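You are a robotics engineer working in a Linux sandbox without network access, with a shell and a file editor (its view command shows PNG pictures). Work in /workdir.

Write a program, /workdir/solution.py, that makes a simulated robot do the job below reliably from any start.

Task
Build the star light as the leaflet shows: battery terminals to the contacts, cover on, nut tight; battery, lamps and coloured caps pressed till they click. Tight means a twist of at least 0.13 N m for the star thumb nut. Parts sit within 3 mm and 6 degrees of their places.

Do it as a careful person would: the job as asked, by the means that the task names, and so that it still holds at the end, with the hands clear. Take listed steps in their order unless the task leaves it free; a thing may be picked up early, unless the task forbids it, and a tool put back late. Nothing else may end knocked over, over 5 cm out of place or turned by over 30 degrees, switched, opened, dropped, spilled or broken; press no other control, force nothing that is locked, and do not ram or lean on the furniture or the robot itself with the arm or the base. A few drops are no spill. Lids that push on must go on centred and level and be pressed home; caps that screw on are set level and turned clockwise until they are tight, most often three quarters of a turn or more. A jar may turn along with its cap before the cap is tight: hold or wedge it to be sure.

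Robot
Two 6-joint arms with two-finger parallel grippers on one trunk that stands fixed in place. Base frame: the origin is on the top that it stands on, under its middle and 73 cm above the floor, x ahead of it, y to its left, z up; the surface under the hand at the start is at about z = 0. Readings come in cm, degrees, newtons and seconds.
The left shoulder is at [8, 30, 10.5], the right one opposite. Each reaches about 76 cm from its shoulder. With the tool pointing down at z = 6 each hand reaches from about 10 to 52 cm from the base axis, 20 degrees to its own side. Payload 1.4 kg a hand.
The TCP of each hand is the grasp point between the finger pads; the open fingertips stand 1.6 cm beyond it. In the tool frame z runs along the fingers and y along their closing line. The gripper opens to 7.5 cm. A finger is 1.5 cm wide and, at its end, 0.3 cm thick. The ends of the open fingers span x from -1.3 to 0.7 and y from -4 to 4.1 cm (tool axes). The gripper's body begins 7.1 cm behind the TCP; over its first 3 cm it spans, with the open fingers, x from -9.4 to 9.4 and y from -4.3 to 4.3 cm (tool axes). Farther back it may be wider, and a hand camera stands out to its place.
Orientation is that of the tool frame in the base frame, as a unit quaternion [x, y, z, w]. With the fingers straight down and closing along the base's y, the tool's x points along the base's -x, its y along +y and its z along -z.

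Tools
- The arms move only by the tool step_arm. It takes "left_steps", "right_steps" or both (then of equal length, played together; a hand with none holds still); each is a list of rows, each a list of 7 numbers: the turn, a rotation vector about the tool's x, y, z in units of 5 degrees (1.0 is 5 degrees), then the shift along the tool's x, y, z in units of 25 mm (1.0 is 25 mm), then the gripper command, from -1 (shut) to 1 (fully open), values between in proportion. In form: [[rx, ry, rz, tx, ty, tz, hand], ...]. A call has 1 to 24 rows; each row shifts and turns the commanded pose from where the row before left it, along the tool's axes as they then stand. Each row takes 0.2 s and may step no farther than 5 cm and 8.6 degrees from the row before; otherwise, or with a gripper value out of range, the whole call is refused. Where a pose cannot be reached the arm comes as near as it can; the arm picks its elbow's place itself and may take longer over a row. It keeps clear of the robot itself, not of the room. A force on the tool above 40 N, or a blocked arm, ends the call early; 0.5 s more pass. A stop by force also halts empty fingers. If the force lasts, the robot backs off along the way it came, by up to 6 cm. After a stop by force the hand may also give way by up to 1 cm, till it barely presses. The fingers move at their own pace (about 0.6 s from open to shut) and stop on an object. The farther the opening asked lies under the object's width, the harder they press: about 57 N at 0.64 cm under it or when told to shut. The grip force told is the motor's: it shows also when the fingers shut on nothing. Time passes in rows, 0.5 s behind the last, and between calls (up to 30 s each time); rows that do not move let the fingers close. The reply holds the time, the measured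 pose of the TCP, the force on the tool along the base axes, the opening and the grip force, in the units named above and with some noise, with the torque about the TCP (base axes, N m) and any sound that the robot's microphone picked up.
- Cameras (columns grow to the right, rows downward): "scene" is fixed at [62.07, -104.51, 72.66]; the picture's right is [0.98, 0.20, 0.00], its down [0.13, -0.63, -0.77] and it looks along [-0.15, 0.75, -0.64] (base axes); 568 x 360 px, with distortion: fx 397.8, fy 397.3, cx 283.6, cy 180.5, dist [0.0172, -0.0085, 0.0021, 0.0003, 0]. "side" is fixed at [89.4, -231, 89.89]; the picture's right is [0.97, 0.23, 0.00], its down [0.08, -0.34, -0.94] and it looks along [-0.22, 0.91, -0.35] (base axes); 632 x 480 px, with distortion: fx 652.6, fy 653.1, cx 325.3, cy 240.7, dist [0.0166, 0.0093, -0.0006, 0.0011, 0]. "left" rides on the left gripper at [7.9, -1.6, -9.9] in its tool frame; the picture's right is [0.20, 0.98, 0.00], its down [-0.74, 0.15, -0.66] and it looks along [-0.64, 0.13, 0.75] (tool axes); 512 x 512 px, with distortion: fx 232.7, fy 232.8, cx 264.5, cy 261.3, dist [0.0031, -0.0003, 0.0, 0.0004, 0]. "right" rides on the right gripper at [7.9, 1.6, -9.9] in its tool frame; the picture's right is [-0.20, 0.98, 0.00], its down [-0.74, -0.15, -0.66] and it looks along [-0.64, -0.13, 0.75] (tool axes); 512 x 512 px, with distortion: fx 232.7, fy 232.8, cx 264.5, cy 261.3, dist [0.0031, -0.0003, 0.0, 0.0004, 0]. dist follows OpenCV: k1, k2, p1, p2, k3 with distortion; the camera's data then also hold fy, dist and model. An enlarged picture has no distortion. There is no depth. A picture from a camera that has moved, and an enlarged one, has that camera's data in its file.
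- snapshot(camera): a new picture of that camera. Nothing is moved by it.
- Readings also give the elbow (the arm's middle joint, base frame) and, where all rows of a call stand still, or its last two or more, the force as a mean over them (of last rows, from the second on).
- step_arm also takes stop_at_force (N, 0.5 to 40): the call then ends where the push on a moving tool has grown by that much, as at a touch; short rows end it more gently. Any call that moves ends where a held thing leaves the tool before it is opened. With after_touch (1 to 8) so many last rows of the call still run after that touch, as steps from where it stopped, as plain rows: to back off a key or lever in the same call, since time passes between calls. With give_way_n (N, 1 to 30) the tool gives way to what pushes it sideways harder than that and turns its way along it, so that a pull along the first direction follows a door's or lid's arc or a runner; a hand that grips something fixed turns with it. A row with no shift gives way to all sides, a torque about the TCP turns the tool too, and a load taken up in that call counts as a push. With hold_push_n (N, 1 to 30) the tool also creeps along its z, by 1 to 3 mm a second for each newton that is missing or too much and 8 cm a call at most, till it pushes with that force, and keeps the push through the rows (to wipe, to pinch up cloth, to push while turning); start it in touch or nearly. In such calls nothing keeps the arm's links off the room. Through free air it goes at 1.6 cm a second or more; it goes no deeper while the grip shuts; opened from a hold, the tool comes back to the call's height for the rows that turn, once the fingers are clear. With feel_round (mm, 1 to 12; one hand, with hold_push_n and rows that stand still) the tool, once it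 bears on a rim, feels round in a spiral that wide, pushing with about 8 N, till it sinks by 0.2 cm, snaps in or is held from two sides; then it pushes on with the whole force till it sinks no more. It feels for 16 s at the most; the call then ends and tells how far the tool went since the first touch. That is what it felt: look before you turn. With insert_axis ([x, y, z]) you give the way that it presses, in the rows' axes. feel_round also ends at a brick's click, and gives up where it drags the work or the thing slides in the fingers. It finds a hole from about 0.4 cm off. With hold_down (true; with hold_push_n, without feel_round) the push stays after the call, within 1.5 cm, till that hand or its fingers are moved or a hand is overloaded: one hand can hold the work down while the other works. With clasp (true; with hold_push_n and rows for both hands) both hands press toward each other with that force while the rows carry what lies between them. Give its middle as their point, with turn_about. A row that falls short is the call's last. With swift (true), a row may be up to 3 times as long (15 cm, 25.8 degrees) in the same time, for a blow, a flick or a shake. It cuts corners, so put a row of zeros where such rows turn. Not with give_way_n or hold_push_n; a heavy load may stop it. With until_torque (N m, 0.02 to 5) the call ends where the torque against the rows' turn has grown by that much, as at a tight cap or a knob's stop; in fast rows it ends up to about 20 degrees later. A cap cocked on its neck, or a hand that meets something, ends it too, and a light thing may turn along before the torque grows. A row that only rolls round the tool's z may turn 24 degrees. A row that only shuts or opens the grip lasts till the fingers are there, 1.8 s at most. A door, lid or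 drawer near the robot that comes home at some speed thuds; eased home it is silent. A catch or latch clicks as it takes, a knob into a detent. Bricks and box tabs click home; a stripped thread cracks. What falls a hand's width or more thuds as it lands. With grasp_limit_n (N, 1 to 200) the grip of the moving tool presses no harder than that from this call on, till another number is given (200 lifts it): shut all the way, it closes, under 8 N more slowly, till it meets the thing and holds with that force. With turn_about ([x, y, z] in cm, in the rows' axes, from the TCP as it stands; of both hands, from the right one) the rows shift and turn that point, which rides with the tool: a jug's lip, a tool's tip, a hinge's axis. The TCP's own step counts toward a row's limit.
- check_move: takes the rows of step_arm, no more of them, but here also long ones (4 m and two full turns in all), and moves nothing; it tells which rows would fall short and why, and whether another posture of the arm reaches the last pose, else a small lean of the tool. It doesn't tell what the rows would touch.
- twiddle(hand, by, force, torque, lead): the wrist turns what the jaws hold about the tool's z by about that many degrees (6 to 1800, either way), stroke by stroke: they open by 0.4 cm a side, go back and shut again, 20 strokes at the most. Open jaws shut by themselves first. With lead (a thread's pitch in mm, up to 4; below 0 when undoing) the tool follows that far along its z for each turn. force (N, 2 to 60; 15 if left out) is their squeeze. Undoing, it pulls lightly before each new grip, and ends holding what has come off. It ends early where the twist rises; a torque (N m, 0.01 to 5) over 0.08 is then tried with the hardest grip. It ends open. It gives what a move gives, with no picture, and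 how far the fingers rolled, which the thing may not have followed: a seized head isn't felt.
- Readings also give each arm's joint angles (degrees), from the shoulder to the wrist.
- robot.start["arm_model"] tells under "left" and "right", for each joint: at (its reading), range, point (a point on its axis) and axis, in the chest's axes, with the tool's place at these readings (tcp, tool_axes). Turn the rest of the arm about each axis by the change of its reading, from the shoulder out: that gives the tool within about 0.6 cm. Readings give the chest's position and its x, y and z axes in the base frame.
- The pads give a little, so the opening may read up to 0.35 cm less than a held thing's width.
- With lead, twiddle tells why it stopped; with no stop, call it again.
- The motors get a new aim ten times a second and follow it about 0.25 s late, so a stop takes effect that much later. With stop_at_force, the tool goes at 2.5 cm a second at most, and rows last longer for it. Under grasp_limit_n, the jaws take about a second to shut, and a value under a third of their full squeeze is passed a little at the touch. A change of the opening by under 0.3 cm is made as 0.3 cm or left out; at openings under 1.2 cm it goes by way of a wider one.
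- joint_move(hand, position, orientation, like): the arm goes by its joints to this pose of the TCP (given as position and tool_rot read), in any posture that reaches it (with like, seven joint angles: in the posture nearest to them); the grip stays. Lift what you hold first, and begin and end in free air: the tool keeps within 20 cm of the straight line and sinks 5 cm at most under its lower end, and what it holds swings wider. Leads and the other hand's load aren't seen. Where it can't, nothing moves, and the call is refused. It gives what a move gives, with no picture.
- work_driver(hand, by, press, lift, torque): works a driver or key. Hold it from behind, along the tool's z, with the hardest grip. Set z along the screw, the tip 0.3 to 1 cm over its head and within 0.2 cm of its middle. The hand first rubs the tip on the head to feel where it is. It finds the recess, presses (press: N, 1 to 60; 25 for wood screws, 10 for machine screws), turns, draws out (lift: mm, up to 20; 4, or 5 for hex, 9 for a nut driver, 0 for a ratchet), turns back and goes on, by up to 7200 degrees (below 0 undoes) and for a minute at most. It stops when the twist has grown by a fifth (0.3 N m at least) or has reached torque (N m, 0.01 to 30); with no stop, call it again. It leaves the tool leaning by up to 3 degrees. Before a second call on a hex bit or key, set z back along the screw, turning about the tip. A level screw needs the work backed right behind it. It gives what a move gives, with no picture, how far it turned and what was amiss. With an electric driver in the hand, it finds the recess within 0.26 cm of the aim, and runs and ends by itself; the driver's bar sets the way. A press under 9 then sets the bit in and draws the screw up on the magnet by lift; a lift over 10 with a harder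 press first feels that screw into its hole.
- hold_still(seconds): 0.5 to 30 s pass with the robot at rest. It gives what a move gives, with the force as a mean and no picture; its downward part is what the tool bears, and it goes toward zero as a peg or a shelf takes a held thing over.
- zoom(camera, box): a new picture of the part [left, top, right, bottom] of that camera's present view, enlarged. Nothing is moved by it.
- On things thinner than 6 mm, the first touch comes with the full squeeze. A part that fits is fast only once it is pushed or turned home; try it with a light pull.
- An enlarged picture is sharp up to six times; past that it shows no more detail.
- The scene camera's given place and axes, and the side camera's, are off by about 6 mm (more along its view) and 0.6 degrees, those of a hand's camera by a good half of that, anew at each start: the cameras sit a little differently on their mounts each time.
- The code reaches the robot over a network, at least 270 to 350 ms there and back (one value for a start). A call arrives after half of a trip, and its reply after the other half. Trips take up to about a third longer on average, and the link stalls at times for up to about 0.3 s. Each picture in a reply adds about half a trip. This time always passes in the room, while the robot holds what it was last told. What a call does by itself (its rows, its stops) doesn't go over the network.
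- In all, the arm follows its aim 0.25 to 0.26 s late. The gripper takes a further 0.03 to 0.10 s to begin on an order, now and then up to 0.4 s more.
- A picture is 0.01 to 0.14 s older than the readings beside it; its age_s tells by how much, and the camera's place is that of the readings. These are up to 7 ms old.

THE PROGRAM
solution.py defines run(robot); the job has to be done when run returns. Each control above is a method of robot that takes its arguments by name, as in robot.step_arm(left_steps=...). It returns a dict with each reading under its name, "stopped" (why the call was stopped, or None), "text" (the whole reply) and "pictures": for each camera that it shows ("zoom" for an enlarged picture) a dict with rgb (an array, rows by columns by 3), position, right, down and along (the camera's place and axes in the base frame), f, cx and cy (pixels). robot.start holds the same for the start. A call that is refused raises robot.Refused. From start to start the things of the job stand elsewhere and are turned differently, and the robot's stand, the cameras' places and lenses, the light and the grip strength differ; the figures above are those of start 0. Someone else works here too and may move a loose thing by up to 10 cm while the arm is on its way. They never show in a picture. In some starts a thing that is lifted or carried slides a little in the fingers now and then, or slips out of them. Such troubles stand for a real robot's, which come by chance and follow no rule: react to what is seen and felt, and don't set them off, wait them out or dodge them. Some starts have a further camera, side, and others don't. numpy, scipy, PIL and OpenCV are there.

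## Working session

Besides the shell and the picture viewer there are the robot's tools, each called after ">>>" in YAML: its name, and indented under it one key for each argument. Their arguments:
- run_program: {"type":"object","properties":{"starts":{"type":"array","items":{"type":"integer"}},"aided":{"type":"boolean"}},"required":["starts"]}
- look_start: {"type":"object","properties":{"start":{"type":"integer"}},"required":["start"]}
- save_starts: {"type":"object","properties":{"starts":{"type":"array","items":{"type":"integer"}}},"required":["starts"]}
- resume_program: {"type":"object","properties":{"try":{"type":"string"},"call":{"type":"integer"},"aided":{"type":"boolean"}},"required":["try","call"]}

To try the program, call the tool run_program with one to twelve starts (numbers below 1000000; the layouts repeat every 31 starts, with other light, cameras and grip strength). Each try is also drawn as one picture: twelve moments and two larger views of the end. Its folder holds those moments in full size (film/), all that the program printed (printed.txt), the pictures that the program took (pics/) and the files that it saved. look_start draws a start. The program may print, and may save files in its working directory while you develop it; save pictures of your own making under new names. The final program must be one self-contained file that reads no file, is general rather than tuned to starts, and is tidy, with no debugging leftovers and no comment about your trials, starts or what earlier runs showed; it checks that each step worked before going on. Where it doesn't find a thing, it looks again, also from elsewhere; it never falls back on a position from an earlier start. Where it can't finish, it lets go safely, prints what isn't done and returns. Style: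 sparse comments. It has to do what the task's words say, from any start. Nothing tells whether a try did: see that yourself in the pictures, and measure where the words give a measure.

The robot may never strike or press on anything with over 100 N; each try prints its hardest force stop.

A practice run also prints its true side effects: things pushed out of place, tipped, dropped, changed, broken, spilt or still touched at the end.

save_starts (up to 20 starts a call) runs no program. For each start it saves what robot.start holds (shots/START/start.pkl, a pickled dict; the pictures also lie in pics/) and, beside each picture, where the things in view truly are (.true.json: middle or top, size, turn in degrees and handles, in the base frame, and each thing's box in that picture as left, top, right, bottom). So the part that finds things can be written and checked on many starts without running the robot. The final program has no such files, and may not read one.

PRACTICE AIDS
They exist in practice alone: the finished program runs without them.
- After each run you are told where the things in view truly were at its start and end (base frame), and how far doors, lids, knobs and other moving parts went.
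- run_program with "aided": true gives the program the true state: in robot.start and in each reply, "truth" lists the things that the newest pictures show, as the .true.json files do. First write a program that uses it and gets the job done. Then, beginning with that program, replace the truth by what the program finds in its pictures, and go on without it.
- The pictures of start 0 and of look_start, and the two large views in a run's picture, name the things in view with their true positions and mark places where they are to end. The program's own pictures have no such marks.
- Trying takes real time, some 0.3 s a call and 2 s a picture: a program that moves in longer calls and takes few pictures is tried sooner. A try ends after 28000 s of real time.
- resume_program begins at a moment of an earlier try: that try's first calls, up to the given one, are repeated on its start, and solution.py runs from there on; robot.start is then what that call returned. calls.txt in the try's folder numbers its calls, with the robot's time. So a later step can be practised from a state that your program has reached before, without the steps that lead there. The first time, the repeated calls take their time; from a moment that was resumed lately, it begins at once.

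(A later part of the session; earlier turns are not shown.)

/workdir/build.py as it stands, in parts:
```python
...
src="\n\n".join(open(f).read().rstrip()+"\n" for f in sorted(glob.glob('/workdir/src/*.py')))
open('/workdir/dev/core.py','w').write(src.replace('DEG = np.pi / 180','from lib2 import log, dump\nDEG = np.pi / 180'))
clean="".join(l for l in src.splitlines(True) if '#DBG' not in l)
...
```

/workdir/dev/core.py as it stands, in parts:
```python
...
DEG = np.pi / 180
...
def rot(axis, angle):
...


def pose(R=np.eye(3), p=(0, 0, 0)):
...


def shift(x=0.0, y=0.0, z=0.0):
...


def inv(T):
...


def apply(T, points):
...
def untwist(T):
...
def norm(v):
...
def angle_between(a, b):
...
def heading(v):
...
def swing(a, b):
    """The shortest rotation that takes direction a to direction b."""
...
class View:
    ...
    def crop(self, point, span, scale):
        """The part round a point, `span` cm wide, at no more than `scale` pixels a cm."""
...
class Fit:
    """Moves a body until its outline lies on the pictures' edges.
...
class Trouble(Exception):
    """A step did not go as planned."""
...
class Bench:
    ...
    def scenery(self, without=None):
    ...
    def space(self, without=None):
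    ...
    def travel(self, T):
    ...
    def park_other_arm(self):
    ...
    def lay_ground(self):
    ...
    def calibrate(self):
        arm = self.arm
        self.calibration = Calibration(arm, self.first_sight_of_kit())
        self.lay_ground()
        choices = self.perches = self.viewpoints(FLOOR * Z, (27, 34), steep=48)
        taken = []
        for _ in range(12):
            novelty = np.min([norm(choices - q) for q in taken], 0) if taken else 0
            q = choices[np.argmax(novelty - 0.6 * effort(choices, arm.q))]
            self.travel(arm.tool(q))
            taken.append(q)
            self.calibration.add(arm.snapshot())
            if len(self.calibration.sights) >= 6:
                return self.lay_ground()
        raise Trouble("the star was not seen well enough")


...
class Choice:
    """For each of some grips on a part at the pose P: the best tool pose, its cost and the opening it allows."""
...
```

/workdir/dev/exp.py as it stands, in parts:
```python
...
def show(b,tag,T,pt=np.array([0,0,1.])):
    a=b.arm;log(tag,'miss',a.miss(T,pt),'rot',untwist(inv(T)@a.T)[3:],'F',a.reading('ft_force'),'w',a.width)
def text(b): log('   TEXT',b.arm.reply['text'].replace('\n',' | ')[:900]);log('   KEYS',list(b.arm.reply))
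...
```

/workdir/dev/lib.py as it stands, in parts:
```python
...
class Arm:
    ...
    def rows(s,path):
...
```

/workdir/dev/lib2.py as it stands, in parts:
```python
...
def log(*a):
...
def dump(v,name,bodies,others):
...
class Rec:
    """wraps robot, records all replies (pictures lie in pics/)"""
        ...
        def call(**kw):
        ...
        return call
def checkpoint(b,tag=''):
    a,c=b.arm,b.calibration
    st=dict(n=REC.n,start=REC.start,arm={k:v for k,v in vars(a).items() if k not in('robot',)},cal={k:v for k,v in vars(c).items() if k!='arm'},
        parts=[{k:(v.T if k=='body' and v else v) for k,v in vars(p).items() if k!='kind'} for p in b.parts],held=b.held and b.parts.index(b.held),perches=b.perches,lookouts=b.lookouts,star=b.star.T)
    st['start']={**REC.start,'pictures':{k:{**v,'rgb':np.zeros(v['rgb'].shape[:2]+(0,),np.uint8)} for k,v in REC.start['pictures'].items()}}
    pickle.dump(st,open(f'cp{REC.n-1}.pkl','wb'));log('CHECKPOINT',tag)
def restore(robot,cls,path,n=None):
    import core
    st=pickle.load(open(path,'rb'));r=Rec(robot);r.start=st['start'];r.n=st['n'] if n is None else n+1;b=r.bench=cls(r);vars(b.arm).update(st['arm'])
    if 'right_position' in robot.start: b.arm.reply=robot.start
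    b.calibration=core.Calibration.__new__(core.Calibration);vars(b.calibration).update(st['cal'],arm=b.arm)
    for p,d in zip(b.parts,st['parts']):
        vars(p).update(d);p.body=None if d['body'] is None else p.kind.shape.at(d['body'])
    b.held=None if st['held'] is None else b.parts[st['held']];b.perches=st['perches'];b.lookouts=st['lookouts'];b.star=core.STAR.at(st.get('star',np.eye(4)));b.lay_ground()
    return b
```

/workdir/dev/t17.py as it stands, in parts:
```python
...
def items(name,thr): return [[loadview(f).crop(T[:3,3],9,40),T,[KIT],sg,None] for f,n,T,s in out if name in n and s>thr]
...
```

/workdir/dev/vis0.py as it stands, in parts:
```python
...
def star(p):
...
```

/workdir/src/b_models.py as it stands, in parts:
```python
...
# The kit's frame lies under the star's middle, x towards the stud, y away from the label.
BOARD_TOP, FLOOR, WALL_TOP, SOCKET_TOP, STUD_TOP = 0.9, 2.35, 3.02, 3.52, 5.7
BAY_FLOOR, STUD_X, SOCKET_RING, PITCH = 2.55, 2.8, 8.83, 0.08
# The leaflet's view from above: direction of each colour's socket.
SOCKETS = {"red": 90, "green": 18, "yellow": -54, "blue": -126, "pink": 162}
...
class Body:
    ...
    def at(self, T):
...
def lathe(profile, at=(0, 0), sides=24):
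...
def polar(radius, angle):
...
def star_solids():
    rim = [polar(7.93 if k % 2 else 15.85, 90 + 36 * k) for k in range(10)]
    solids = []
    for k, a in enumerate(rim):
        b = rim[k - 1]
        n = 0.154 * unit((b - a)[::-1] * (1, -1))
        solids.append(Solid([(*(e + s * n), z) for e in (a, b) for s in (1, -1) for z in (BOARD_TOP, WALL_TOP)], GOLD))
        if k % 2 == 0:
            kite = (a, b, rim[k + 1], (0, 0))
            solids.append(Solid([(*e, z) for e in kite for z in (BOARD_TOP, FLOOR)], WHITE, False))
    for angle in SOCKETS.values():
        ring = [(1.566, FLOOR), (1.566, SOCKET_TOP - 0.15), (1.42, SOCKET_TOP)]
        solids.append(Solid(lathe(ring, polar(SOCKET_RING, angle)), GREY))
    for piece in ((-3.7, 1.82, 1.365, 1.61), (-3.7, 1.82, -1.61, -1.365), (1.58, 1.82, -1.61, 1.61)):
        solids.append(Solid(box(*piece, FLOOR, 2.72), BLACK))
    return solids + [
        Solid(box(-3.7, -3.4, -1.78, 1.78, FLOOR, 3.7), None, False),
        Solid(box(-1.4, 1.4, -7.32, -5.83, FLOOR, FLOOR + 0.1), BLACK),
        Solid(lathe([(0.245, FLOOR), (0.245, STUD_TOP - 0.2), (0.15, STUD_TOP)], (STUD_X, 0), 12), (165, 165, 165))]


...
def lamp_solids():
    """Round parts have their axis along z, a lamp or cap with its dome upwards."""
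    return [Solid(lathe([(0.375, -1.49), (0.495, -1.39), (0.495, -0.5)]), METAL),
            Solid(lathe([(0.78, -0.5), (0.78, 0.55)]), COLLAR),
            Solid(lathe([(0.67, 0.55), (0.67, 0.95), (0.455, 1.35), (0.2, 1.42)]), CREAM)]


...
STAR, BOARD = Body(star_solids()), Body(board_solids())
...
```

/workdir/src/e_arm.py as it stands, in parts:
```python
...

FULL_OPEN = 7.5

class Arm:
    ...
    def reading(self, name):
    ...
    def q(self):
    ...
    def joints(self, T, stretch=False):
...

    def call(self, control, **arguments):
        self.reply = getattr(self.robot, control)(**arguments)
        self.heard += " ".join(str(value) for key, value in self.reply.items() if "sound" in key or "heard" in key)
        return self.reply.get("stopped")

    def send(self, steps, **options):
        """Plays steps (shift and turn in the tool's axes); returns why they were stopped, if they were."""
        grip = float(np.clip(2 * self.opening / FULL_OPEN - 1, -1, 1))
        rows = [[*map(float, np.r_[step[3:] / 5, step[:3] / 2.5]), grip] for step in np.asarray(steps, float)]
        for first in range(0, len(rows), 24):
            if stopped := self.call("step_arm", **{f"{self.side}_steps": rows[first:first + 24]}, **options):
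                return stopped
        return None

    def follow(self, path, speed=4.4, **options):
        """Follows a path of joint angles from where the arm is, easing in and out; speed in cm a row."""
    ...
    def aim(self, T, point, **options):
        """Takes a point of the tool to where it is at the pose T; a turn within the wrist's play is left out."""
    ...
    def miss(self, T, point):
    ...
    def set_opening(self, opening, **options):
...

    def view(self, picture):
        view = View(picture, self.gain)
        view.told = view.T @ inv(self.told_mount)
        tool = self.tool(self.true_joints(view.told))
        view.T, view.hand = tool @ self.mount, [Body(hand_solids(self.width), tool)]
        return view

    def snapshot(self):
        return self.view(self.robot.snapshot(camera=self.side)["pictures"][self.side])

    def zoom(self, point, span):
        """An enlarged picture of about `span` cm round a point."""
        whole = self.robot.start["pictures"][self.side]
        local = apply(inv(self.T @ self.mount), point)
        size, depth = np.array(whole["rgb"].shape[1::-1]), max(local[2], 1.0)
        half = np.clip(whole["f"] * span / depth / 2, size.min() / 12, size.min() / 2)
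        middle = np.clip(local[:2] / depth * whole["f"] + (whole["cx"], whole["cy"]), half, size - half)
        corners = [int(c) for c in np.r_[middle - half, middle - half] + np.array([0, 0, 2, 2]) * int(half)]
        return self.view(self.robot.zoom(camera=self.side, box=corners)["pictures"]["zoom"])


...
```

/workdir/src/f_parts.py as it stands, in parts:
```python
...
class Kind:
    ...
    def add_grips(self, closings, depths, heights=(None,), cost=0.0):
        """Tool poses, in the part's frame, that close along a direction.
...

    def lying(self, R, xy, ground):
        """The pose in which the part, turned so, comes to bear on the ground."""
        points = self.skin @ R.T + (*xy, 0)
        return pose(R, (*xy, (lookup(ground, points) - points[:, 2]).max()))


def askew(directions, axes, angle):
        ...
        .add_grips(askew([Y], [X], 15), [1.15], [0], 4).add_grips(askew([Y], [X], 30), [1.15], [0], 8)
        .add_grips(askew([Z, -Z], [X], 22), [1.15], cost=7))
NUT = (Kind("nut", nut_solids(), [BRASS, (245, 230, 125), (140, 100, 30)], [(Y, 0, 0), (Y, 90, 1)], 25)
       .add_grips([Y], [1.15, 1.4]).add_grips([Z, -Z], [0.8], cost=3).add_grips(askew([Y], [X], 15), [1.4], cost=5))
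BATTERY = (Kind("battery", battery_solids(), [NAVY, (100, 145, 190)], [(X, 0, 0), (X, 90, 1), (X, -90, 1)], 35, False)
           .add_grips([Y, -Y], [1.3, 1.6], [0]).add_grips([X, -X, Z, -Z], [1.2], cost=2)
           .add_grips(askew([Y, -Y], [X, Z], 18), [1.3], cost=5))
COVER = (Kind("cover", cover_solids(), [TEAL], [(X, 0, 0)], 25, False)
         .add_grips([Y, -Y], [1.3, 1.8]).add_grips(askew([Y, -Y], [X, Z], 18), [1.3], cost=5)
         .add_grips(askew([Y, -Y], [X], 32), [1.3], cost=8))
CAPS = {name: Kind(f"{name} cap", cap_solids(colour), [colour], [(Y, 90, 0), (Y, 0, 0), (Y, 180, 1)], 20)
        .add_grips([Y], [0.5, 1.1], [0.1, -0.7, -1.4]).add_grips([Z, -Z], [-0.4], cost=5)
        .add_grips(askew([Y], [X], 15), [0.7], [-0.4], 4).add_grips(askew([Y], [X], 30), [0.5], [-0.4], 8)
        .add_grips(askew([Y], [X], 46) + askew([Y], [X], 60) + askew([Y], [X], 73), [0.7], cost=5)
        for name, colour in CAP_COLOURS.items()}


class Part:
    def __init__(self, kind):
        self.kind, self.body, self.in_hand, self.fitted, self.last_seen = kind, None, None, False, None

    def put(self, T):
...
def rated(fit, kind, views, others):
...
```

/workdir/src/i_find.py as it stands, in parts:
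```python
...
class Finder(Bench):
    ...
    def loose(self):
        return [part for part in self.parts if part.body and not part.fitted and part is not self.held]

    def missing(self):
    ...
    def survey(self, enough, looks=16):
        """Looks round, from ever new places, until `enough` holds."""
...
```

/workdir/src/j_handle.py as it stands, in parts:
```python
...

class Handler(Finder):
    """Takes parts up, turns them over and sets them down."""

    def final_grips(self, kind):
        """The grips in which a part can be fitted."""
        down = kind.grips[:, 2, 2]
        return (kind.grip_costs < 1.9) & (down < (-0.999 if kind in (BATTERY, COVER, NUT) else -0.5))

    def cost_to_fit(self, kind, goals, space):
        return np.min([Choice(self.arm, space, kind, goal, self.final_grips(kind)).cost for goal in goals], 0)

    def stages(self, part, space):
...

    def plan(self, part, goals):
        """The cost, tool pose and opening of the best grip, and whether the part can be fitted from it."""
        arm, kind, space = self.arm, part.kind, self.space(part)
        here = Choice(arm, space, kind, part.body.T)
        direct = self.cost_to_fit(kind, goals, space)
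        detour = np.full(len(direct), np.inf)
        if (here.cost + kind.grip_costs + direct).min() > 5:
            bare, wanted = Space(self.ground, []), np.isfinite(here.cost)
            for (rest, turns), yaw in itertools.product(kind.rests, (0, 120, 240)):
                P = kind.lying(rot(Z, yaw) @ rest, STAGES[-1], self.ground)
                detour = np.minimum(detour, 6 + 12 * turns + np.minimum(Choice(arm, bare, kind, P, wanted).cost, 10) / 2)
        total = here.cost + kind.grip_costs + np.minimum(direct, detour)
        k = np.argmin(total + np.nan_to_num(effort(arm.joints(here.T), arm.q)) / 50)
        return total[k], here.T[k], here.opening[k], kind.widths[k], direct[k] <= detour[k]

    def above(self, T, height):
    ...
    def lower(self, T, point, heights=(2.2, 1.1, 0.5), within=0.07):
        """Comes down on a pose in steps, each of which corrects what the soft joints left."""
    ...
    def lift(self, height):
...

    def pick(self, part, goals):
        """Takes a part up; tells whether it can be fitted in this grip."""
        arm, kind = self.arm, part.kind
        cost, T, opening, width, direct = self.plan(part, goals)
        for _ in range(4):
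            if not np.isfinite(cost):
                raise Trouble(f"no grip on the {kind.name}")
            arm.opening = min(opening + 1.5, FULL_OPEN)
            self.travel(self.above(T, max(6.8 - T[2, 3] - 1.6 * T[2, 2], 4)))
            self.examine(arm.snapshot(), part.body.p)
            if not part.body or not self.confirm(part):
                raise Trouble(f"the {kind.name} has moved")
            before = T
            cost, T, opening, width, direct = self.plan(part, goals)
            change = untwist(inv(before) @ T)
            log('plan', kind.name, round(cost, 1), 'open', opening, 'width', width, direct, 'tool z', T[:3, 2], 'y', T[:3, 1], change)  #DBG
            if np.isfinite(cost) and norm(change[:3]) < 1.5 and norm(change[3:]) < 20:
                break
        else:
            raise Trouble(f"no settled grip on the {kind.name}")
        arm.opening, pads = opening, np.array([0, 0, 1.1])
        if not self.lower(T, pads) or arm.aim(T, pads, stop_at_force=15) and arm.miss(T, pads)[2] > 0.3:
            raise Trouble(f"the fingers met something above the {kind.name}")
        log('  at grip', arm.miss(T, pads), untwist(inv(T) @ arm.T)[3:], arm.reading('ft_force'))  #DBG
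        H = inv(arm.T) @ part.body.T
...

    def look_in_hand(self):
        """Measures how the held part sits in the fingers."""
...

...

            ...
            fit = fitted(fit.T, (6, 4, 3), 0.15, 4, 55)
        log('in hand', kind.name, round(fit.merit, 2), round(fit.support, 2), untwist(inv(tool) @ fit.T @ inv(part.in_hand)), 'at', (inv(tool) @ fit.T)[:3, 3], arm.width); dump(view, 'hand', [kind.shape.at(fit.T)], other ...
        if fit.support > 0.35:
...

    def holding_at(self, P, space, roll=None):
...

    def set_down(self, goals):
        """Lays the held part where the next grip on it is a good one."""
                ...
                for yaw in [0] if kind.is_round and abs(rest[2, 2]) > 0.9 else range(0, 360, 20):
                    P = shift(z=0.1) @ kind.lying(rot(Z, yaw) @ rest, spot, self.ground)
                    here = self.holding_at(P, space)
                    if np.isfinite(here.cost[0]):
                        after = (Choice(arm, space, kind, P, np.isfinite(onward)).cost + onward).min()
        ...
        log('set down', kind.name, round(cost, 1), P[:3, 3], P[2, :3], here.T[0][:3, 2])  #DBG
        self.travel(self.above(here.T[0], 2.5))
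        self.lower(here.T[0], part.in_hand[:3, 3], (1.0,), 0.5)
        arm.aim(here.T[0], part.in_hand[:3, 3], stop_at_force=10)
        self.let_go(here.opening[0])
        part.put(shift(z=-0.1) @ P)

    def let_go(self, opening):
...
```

```bash
cd /workdir
python3 - <<'EOF'
p='src/b_models.py';s=open(p).read()
s=s.replace("0.9, 2.35, 3.02, 3.52, 5.7","0.9, 2.5, 3.15, 3.71, 5.7").replace("BAY_FLOOR, STUD_X, SOCKET_RING, PITCH = 2.55, 2.8, 8.83, 0.08","STUD_X, SOCKET_RING = 2.8, 8.84")
s=s.replace("n = 0.154 *","n = 0.145 *").replace("for s in (1, -1) for z in (BOARD_TOP, WALL_TOP)]","for s in (1, -1) for z in (0.97, WALL_TOP)]")
s=s.replace("[(1.566, FLOOR), (1.566, SOCKET_TOP - 0.15), (1.42, SOCKET_TOP)]","[(1.55, FLOOR), (1.55, SOCKET_TOP - 0.17), (1.38, SOCKET_TOP)]")
s=s.replace("FLOOR, 2.72)","FLOOR, 2.87)").replace("FLOOR, 3.7), None","FLOOR, 3.85), None").replace("FLOOR + 0.1)","FLOOR + 0.15)")
s=s.replace("lathe([(0.78, -0.5), (0.78, 0.55)])","lathe([(0.785, -0.5), (0.785, 0.56)])").replace("[(0.67, 0.55), (0.67, 0.95), (0.455, 1.35), (0.2, 1.42)]","[(0.68, 0.56), (0.67, 0.8), (0.6, 1.08), (0.46, 1.31), (0.15, 1.45)]")
open(p,'w').write(s)

p='src/e_arm.py';s=open(p).read()
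s=s.replace('''    def call(self, control, **arguments):
        self.reply = getattr(self.robot, control)(**arguments)
        self.heard += " ".join(str(value) for key, value in self.reply.items() if "sound" in key or "heard" in key)
        return self.reply.get("stopped")
''','''    def call(self, control, **arguments):
        reply = getattr(self.robot, control)(**arguments)
        self.heard += str(reply.get("heard", ""))
        return reply
''')
s=s.replace('''            if stopped := self.call("step_arm", **{f"{self.side}_steps": rows[first:first + 24]}, **options):
                return stopped
''','''            self.reply = self.call("step_arm", **{f"{self.side}_steps": rows[first:first + 24]}, **options)
            if stopped := self.reply.get("stopped"):
                return stopped
''')
s=s.replace('self.robot.snapshot(camera=self.side)["pictures"]','self.call("snapshot", camera=self.side)["pictures"]').replace('self.robot.zoom(camera=self.side, box=corners)["pictures"]','self.call("zoom", camera=self.side, box=corners)["pictures"]')
s=s.replace('''    def view(self, picture):''','''    def push(self, force, rows=6, **options):
        """Presses straight down, however the tool is tilted."""
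        down = [float(c) for c in -self.T[2, :3]]
        return self.send(np.zeros((rows, 6)), hold_push_n=force, insert_axis=down, **options)

    def height_over(self, T, point):
        """How far a point of the tool stands above its place at the pose T, allowing for the arm's give."""
        return self.miss(T, point)[2] + GIVE * max(self.reading("ft_force")[2], 0)

    def view(self, picture):''')
s=s.replace("FULL_OPEN = 7.5","FULL_OPEN, GIVE = 7.5, 0.027")
open(p,'w').write(s)

p='src/f_parts.py';s=open(p).read()
s=s.replace('''    def lying(self, R, xy, ground):''','''    def add_places(self, points, entry, tip):
        """Its places on the star, how far above them it first meets the star, and the point of it that leads."""
        self.places, self.entry, self.tip = [shift(*point) for point in points], entry, np.array(tip, float)
        return self

    def lying(self, R, xy, ground):''')
s=s.replace('''        .add_grips(askew([Z, -Z], [X], 22), [1.15], cost=7))''','''        .add_grips(askew([Z, -Z], [X], 22), [1.15], cost=7)
        .add_places([(*polar(SOCKET_RING, a), SOCKET_TOP + 0.51) for a in SOCKETS.values()], 1.0, (0, 0, -1.4)))''')
s=s.replace('''.add_grips(askew([Y], [X], 15), [1.4], cost=5))''','''.add_grips(askew([Y], [X], 15), [1.4], cost=5)
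       .add_places([(STUD_X, 0, FLOOR + 3.0)], 0.9, (0, 0, -0.7)))''')
s=s.replace('''.add_grips(askew([Y, -Y], [X, Z], 18), [1.3], cost=5))
COVER''','''.add_grips(askew([Y, -Y], [X, Z], 18), [1.3], cost=5)
           .add_places([(-0.93, 0, FLOOR + 0.86)], 0.5, (0, 0, -0.8)))
COVER''')
s=s.replace('''.add_grips(askew([Y, -Y], [X], 32), [1.3], cost=8))''','''.add_grips(askew([Y, -Y], [X], 32), [1.3], cost=8)
         .add_places([(0, 0, FLOOR + 1.15)], 1.1, (STUD_X, 0, 1)))''')
s=s.replace('''askew([Y], [X], 73), [0.7], cost=5)
''','''askew([Y], [X], 73), [0.7], cost=5)
        .add_places([(*polar(SOCKET_RING, SOCKETS[name]), FLOOR + 2.26)], 1.2, (0, 0, -2.2))
''')
s=s.replace('''        self.kind, self.body, self.in_hand, self.fitted, self.last_seen = kind, None, None, False, None
''','''        self.kind, self.body, self.in_hand, self.last_seen = kind, None, None, None
        self.place, self.fitted, self.failures = None, False, 0
''')
open(p,'w').write(s)

p='src/i_find.py';s=open(p).read()
s=s.replace("if part.body and not part.fitted and part is not self.held","if part.body and part.place is None and part is not self.held")
open(p,'w').write(s)

p='src/j_handle.py';s=open(p).read()
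s=s.replace('''    def cost_to_fit(self, kind, goals, space):
        return np.min([Choice(self.arm, space, kind, goal, self.final_grips(kind)).cost for goal in goals], 0)
''','''    def free_places(self, kind):
        return [place for place in kind.places if not any(part.place is place for part in self.parts)]

    def goal(self, place):
        """A pose just short of a place: the fingers have to be free that far."""
        return SHORT @ self.star.T @ place

    def cost_to_fit(self, kind, space):
        return np.min([Choice(self.arm, space, kind, self.goal(place), self.final_grips(kind)).cost
                       for place in self.free_places(kind)], 0)
''')
s=s.replace("class Handler(Finder):","SHORT, PADS = shift(z=0.3), np.array([0, 0, 1.1])\n\n\nclass Handler(Finder):")
s=s.replace("def plan(self, part, goals):","def plan(self, part):").replace("self.cost_to_fit(kind, goals, space)","self.cost_to_fit(kind, space)").replace("def pick(self, part, goals):","def pick(self, part):").replace("self.plan(part, goals)","self.plan(part)").replace("def set_down(self, goals):","def set_down(self):")
a=s.index("        arm.opening, pads = opening");b=s.index("    def look_in_hand")
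s=s[:a]+'''        self.grasp(part, T, opening, width)
        part.body = None
        self.lift(4)
        self.look_in_hand()
        return direct

    def grasp(self, part, T, opening, width):
        """Comes down round a part from just above it and closes the fingers."""
        arm, kind = self.arm, part.kind
        arm.opening = opening
        if not self.lower(T, PADS) or arm.aim(T, PADS, stop_at_force=15) and arm.miss(T, PADS)[2] > 0.3:
            raise Trouble(f"the fingers met something above the {kind.name}")
        log('  at grip', arm.miss(T, PADS), untwist(inv(T) @ arm.T)[3:], arm.reading('ft_force'))  #DBG
        part.in_hand = inv(arm.T) @ part.body.T
        part.in_hand[1, 3] = (inv(T) @ part.body.T)[1, 3]
        arm.set_opening(0, grasp_limit_n=kind.squeeze)
        log('  closed', arm.width, width, arm.reading('grasp_force'), arm.miss(T, PADS))  #DBG
        if not 1.0 < arm.width < width + 0.5:
            raise Trouble(f"the {kind.name} was not gripped")
        self.held = part

'''+s[b:]
s=s.replace("untwist(inv(tool) @ fit.T @ inv(part.in_hand)), 'at',","'dp', (inv(tool) @ fit.T - part.in_hand)[:3, 3], 'dz', (inv(tool) @ fit.T - part.in_hand)[:3, 2] / DEG, 'at',")
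s=s.replace('''                    P = shift(z=0.1) @ kind.lying(rot(Z, yaw) @ rest, spot, self.ground)
                    here = self.holding_at(P, space)
''','''                    P = kind.lying(rot(Z, yaw) @ rest, spot, self.ground)
                    here = self.holding_at(SHORT @ P, space)
''')
s=s.replace('''        self.travel(self.above(here.T[0], 2.5))
        self.lower(here.T[0], part.in_hand[:3, 3], (1.0,), 0.5)
        arm.aim(here.T[0], part.in_hand[:3, 3], stop_at_force=10)
        self.let_go(here.opening[0])
        part.put(shift(z=-0.1) @ P)
''','''        T = inv(SHORT) @ here.T[0]
        self.travel(self.above(T, 2.5))
        self.lower(T, part.in_hand[:3, 3], (1.0,), 0.5)
        arm.aim(T, part.in_hand[:3, 3], stop_at_force=8)
        part.put(P)
        self.let_go(here.opening[0])
''')
open(p,'w').write(s)
EOF
cat > src/k_fit.py <<'EOF'
# ------------------------------------------------------------ fitting parts

# The nut is turned in strokes from this roll of the wrist. The torque read includes the wrist's own friction.
FIRST_ROLL, STROKE, TIGHT = -100, 205, 0.28


class Fitter(Handler):
    """Brings parts to their places on the star and makes them fast."""

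    def move_star(self, T):
        T = pose(rot(Z, heading(T[:3, 0])), (*T[:2, 3], 0))
        for part in self.parts:
            if part.place is not None:
                part.put(T @ inv(self.star.T) @ part.body.T)
        self.star = STAR.at(T)
        self.lay_ground()

    def sight(self, place):
        """Where a place lies as seen from here, and a close picture of it. The star may have slid on its board."""
        arm, whole = self.arm, self.arm.snapshot()
        load = [self.held.kind.shape.at(arm.T @ self.held.in_hand)] if self.held else []
        others = self.scenery()[1:] + load
        fit = Fit(self.star, [whole], others, [0.4, 0.4, 0.1, 0.3, 0.3, 1.5], reaches=(12, 6, 4), step=4)
        if fit.support < 0.5:
            fit = Fit(self.star, [whole], others, [2, 2, 0.1, 0.3, 0.3, 10], reaches=(60, 40, 24, 12, 6, 4), step=4)
        if fit.support < 0.45:
            raise Trouble("the star was not seen")
        self.move_star(fit.T)
        point = apply(self.star.T, place[:3, 3])
        close = arm.zoom(point, 11)
        fit = Fit(STAR.at(fit.T), [whole, close.crop(point, 12, 35)], self.scenery()[1:] + load,
                  [0.15, 0.15, 0.1, 0.4, 0.4, 0.4], pose(p=point), (5, 4, 3), step=4)
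        log('sight', round(fit.support, 2), fit.count, untwist(fit.T)); dump(close, 'sight', [STAR.at(fit.T)], self.scenery()[1:] + load)  #DBG
        return fit.T @ place, close

    def bring(self):
        """Holds the part above a free place; returns that, the tool's pose with the part seated, and the opening."""
        arm, part = self.arm, self.held
        kind, hover = part.kind, part.kind.entry + (2.6 if part.kind is COVER or part.kind in CAPS.values() else 1.2)
        for _ in range(4):
            options = [(self.holding_at(self.goal(place), self.space(), FIRST_ROLL if kind is NUT else None), place)
                       for place in self.free_places(kind)]
            choice, place = min(options, key=lambda option: option[0].cost[0])
            log('bring', kind.name, [round(o[0].cost[0], 1) for o in options], choice.T[0][:3, 2])  #DBG
            if not np.isfinite(choice.cost[0]):
                return None
            T, before = inv(SHORT) @ choice.T[0], part.in_hand
            if norm(untwist(inv(self.above(T, hover)) @ arm.T) / (1.5, 1.5, 1.5, 12, 12, 12)) > 1:
                self.travel(self.above(T, hover + 0.8))
            arm.aim(self.above(T, hover), before[:3, 3])
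            self.look_in_hand()
            if norm((part.in_hand - before)[:3, 3]) < 0.5 and angle_between(before[:3, 2], part.in_hand[:3, 2]) < 6:
                break
        P = inv(self.star.T @ place) @ T @ before
        P = self.sight(place)[0] @ P
        if kind.is_round:
            held = T[:3, :3] @ part.in_hand[:3, :3]
            P = pose(swing(held[:, 2], P[:3, 2]) @ held, P[:3, 3])
        return place, P @ inv(part.in_hand), choice.opening[0], hover

    def sink(self, T, hover):
        """Lowers the held part into its place, feeling round for it if it bears on a rim."""
        arm, kind = self.arm, self.held.kind
        tip, loose = apply(self.held.in_hand, kind.tip), 0.7 if kind is NUT else 0.45
        if self.lower(T, tip, np.linspace(hover, kind.entry + 0.3, int(hover - kind.entry) + 2)[1:]):
            for height in np.arange(kind.entry - 0.1, 0, -0.4):
                stopped = arm.aim(shift(z=height) @ T, tip, stop_at_force=6)
                log('  sink', round(height, 1), arm.miss(T, tip), round(arm.height_over(T, tip), 2), arm.reading('ft_force'))  #DBG
                if stopped or arm.height_over(T, tip) > height + 0.3:
                    break
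        arm.push(6)
        log('  sunk', arm.miss(T, tip), round(arm.height_over(T, tip), 2), arm.reading('ft_force'))  #DBG
        for reach in (2, 4):
            if arm.height_over(T, tip) < loose or "snap" in arm.heard or arm.width < 0.9:
                break
            arm.push(8, 3, feel_round=reach)
            log('  felt', arm.miss(T, tip), round(arm.height_over(T, tip), 2), arm.reading('ft_force'))  #DBG
        return arm.height_over(T, tip) < loose + 0.15 or "snap" in arm.heard

    def press(self):
        """Presses the held part ever harder till it clicks."""
        for force in (10, 15, 20, 25, 30):
            if "snap" in self.arm.heard or self.arm.push(force):
                break
            log('  press', force, self.arm.T[:3, 3], self.arm.reading('ft_force'), self.arm.width)  #DBG
        self.arm.push(2)
        return "snap" in self.arm.heard

    def stroke(self, T, axis):
        """Turns the gripped nut clockwise; the push keeps the star from turning along. Tells if it is tight."""
        arm, angles = self.arm, np.linspace(0, STROKE, 42)
        arm.push(6, 4)
        T = shift(z=arm.miss(T, PADS)[2]) @ T
        path = arm.joints(pose(p=axis) @ pose(rot(Z, -angles)) @ pose(p=-axis) @ T, True)
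        stopped = arm.follow(path[1:], until_torque=0.18, hold_push_n=6)
        log('  stroke', arm.miss(T, PADS), arm.reading('torque'), arm.width, arm.q[5])  #DBG
        for _ in range(8 if stopped and arm.width > 0.9 else 0):
            arm.send([(0, 0, 0, 0, 0, 3)] + [(0,) * 6] * 2, hold_push_n=6)
            log('  twist', arm.reading('torque'), arm.width, arm.q[5])  #DBG
            if arm.reading("torque")[2] > TIGHT:
                return True
        return False

    def tighten(self, nut):
        arm = self.arm
        R = self.holding_at(self.goal(nut.place), self.space(), FIRST_ROLL).T[0][:3, :3]
        R = rot(Z, heading(R[:, 0])) @ rot(X, 180)
        for _ in range(20):
            T = arm.T
            if self.stroke(T, apply(T, nut.in_hand[:3, 3])):
                return True
            arm.set_opening(4)
            self.held, nut.in_hand = None, shift(*nut.in_hand[:2, 3], 1.25)
            T = pose(R, nut.body.p) @ inv(nut.in_hand)
            T[2, 3] = nut.place[2, 3] + 1.25
            angles = np.linspace((heading(R[:, 0]) - heading(arm.T[:3, 0])) % 360, 0, 42)
            arm.follow(arm.joints(pose(p=nut.body.p) @ pose(rot(Z, -angles)) @ pose(p=-nut.body.p) @ T, True))
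            T = pose(R, self.sight(nut.place)[0][:3, 3]) @ inv(nut.in_hand)
            arm.aim(T, PADS)
            log('  regrip', arm.miss(T, PADS))  #DBG
            arm.set_opening(0, grasp_limit_n=NUT.squeeze)
            if arm.width < 1.8:
                raise Trouble("the nut was not gripped")
            self.held = nut
        return False

    def sits(self, part):
        """Looks whether a part is where it belongs."""
        goal, view = self.sight(part.place)
        kind, others = part.kind, self.scenery(part)
        views = [view.crop(goal[:3, 3], 2 * kind.radius + 4, 45 / kind.radius ** 0.7)]
        fit = rated(Fit(kind.shape.at(goal), views, others, [0.2, 0.2, 0.2, 3, 3, 3], reaches=(16, 8, 4, 3), step=4),
                    kind, views, others)
        off = untwist(inv(goal) @ fit.T)
        log('sits', kind.name, round(fit.merit, 2), round(fit.support, 2), off); dump(view, 'sits', [kind.shape.at(fit.T)], others)  #DBG
        return fit.merit > 0.25 and norm(off[:2]) < 0.4 and norm(off[3:5]) < 10

    def fit(self):
        """Fits the held part; tells whether that could be tried in this grip."""
        arm, part, brought = self.arm, self.held, self.bring()
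        if brought is None:
            return False
        place, T, opening, hover = brought
        arm.heard = ""
        if not self.sink(T, hover):
            raise Trouble(f"the {part.kind.name} did not go in")
        part.place = place
        part.put(self.star.T @ place)
        self.secure(part, opening)
        return True

    def secure(self, part, opening):
        kind = part.kind
        fast = kind is COVER or (self.tighten(part) if kind is NUT else self.press())
        self.let_go(4 if kind is NUT else opening)
        if not self.sits(part):
            part.place = None
            raise Trouble(f"the {kind.name} does not sit right")
        part.fitted = fast
        if not fast:
            raise Trouble(f"the {kind.name} is not fast")

    def take_hold(self, part):
        """Grips a part that stands in its place from straight above, to make it fast."""
        arm, kind = self.arm, part.kind
        upright = self.final_grips(kind) & (kind.grips[:, 2, 2] < -0.999)
        choice = Choice(arm, self.space(part), kind, self.goal(part.place), upright,
                        roll=FIRST_ROLL if kind is NUT else None)
        k = np.argmin(choice.cost + kind.grip_costs)
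        if not np.isfinite(choice.cost[k]):
            raise Trouble(f"no grip on the {kind.name}")
        arm.opening, T = choice.opening[k], shift(z=-0.15) @ choice.T[k]
        self.travel(self.above(T, 4.5))
        T = inv(self.star.T @ part.place) @ T
        self.grasp(part, self.sight(part.place)[0] @ T, choice.opening[k], kind.widths[k])
        arm.heard = ""
        return choice.opening[k]
EOF
cat > src/l_job.py <<'EOF'
# ---------------------------------------------------------------- the job

class Builder(Fitter):
    """Works through the leaflet's steps."""

    def advance(self, todo):
        """Does the next thing that one of these parts needs."""
        if self.held:
            if self.held not in todo or not self.fit():
                self.set_down()
        elif placed := [part for part in todo if part.place is not None]:
            self.secure(placed[0], self.take_hold(placed[0]))
        elif seen := [part for part in todo if part.body]:
            costs = [self.plan(part)[0] + 3 * part.failures for part in seen]
            self.current = seen[np.argmin(costs)]
            log('CHOOSE', self.current.kind.name, np.array(costs))  #DBG
            if not self.pick(self.current):
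                self.set_down()
        else:
            self.survey(lambda: any(part.body for part in todo))
            if not any(part.body for part in todo):
                raise Trouble(f"the {todo[0].kind.name} was not found")

    def recover(self):
        """Gets the hand free after a step went wrong."""
        arm, part = self.arm, self.held
        if part and arm.width < 0.9:
            if part.place is None:
                part.last_seen = apply(arm.T, PADS)
            self.held = None
        elif part and part.place is not None:
            self.held = None
        if not self.held:
            arm.set_opening(min(max(arm.opening, arm.width + 1), FULL_OPEN))
        self.lift(4)

    def complete(self, group):
        troubles = 0
        for _ in range(12 * len(group) + 12):
            todo = [part for part in group if not part.fitted]
            if not todo or troubles > 5 + 2 * len(group):
                break
            self.current = self.held or todo[0]
            try:
                self.advance(todo)
                checkpoint(self, [p.kind.name for p in self.parts if p.fitted][-1:])  #DBG
            except Trouble as trouble:
                log('TROUBLE', trouble); print('trouble:', trouble)  #DBG
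                troubles += 1
                self.current.failures += 1
                self.recover()
        return all(part.fitted for part in group)

    def steps(self):
        return self.parts[:1], self.parts[1:2], self.parts[2:3], self.parts[3:8], self.parts[8:]

    def build(self):
        self.park_other_arm()
        self.calibrate()
        self.survey(lambda: not self.missing())
        checkpoint(self, 'surveyed')  #DBG
        all(self.complete(group) for group in self.steps())
EOF
sed -i "s/from lib2 import log, dump/from lib2 import log, dump, checkpoint/" build.py
python3 - <<'EOF'
p='/workdir/dev/lib2.py';s=open(p).read()
s=s.replace("def checkpoint(b,tag=''):\n","def checkpoint(b,tag=''):\n    if REC is None: return\n")
s=s.replace("p.body=None if d['body'] is None else p.kind.shape.at(d['body'])","p.body=None if d['body'] is None else p.kind.shape.at(d['body'])\n        if p.place is not None: p.place=min(p.kind.places,key=lambda x:np.abs(x-p.place).sum())")
s=s.replace("perches=b.perches,lookouts=b.lookouts,star","perches=b.perches,lookouts=None,star")
open(p,'w').write(s)
EOF
python3 build.py && cat > solution.py <<'EOF'
import sys; sys.path.insert(0,'/workdir/dev')
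from exp import *
def run(robot):
    robot=Rec(robot);b=robot.bench=Builder(robot)
    b.build();print([p.kind.name for p in b.parts if not p.fitted])
EOF
```

```text
(no output)
```

>>> run_program:
  starts: [7,12]

```text
start 7: the program ran to its end; ended at 1251 s after 698 calls; force stops 1, the hardest at 42 N; side effects: none; picture: runs/020_start7/film.png
truly, at the start (base frame, cm): star battery cover middle [20.0, 7.6, 2.0], turned -64.0 degrees; block battery middle [22.5, -4.2, 1.8], turned 49.0 degrees; star thumb nut middle [17.4, -12.6, 1.6], turned 95.0 degrees; push-in lamp middle [7.4, 0.8, 0.8], turned -49.0 degrees; red lamp cap middle [63.1, -45.4, 2.8], turned 158.0 degrees; push-in lamp middle [12.2, -8.4, 1.7], turned 126.0 degrees; green lamp cap middle [55.3, -33.3, 2.8], turned 83.0 degrees; push-in lamp middle [17.1, -3.8, 1.7], turned 59.0 degrees; yellow lamp cap middle [63.4, -32.8, 2.8], turned 121.0 degrees; push-in lamp middle [21.8, -10.5, 1.7], turned 30.0 degrees; blue lamp cap middle [70.9, -34.8, 2.8], turned 175.0 degrees; push-in lamp middle [26.1, 9.0, 1.7], turned -45.0 degrees; pink lamp cap middle [53.1, -43.2, 2.8], turned 29.0 degrees; star light case middle [43.6, -17.2, 3.3], turned -45.0 degrees; star light kit board middle [43.3, -17.5, 1.1], turned -45.0 degrees; kraft party bag middle [46.3, 19.4, 5.9]
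truly, at the end (base frame, cm): star battery cover middle [42.6, -18.3, 3.6], turned -43.0 degrees; block battery middle [42.1, -17.7, 3.4], turned -43.0 degrees; star thumb nut middle [44.8, -20.2, 5.5], turned -129.0 degrees; push-in lamp middle [41.6, -27.0, 4.2], turned -166.0 degrees; red lamp cap middle [63.2, -45.5, 2.8], turned 157.0 degrees; push-in lamp middle [39.3, -14.8, 3.3], turned -53.0 degrees; green lamp cap middle [55.4, -33.3, 2.8], turned 83.0 degrees; push-in lamp middle [40.8, -9.5, 3.3], turned 60.0 degrees; yellow lamp cap middle [63.5, -32.9, 2.8], turned 121.0 degrees; push-in lamp middle [38.6, -10.5, 4.2], turned 132.0 degrees; blue lamp cap middle [71.0, -34.8, 2.8], turned 175.0 degrees; push-in lamp middle [34.1, -19.8, 4.2], turned 100.0 degrees; pink lamp cap middle [53.2, -43.2, 2.8], turned 29.0 degrees; favour box middle [10.5, 58.1, 3.3], turned 50.0 degrees; star light case middle [43.8, -17.2, 3.3], turned -44.0 degrees; star light kit board middle [43.4, -17.5, 1.1], turned -45.0 degrees
truly, parts that move: car drawer slides from 0 (shut) to 375 (open) mm: 0 at the start, 0 to 0 on the way, 0 at the end
trouble: the lamp is not fast
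trouble: the lamp is not fast
trouble: the lamp does not sit right
trouble: the lamp has moved
trouble: the lamp does not sit right
trouble: the lamp has moved
trouble: the lamp does not sit right
trouble: the lamp is not fast
trouble: the lamp is not fast
trouble: the lamp does not sit right
trouble: no grip on the lamp
trouble: no grip on the lamp
trouble: no grip on the lamp
trouble: no grip on the lamp
trouble: no grip on the lamp
trouble: no grip on the lamp
['lamp', 'lamp', 'red cap', 'green cap', 'yellow cap', 'blue cap', 'pink cap']

start 12: the program ran to its end; ended at 211 s after 129 calls; force stops 0; side effects: wk nut is still touched; picture: runs/020_start12/film.png
truly, at the start (base frame, cm): star battery cover middle [15.2, 0.8, 2.1], turned 72.0 degrees; block battery middle [22.2, -7.4, 1.8], turned -49.0 degrees; star thumb nut middle [19.7, -13.1, 1.6], turned -80.0 degrees; push-in lamp middle [33.2, 16.7, 0.8], turned 45.0 degrees; red lamp cap middle [48.0, -41.5, 2.8], turned 78.0 degrees; push-in lamp middle [23.1, 7.3, 1.7], turned -137.0 degrees; green lamp cap middle [63.1, -29.6, 2.8], turned 39.0 degrees; push-in lamp middle [29.6, 5.8, 1.7], turned -11.0 degrees; yellow lamp cap middle [67.4, -39.5, 2.8], turned -153.0 degrees; push-in lamp middle [16.7, -7.6, 1.7], turned -111.0 degrees; blue lamp cap middle [56.1, -34.0, 2.8], turned 170.0 degrees; push-in lamp middle [23.6, -2.9, 1.7], turned -22.0 degrees; pink lamp cap middle [71.2, -31.6, 2.8], turned 1.0 degrees; kraft party bag middle [45.4, 22.3, 5.9]; star light case middle [43.6, -17.2, 3.3], turned -45.0 degrees; star light kit board middle [43.3, -17.5, 1.1], turned -45.0 degrees
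truly, at the end (base frame, cm): star battery cover middle [42.4, -18.3, 3.7], turned -45.0 degrees; block battery middle [41.9, -17.7, 3.4], turned -45.0 degrees; star thumb nut middle [37.7, -23.3, 37.7], turned 53.0 degrees; push-in lamp middle [33.2, 16.7, 0.8], turned 45.0 degrees; red lamp cap middle [48.0, -41.5, 2.8], turned 78.0 degrees; push-in lamp middle [23.1, 7.2, 1.7], turned -135.0 degrees; green lamp cap middle [63.1, -29.6, 2.8], turned 39.0 degrees; push-in lamp middle [29.7, 5.8, 1.7], turned -12.0 degrees; yellow lamp cap middle [67.4, -39.5, 2.8], turned -153.0 degrees; push-in lamp middle [16.6, -7.7, 1.7], turned -110.0 degrees; blue lamp cap middle [56.1, -34.0, 2.8], turned 170.0 degrees; push-in lamp middle [23.6, -2.9, 1.7], turned -22.0 degrees; pink lamp cap middle [71.2, -31.6, 2.8], turned 1.0 degrees; favour box middle [10.5, 58.2, 3.3], turned 50.0 degrees; favour box middle [4.3, 51.6, 3.3], turned 43.0 degrees; basket middle [0.4, 56.1, 8.3], turned 45.0 degrees
trouble: the battery is not fast
trouble: no place to set the nut down
trouble: no place to set the nut down
trouble: no place to set the nut down
trouble: no place to set the nut down
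trouble: no place to set the nut down
trouble: no place to set the nut down
trouble: no place to set the nut down
trouble: no place to set the nut down
['nut', 'lamp', 'lamp', 'lamp', 'lamp', 'lamp', 'red cap', 'green cap', 'yellow cap', 'blue cap', 'pink cap']
```

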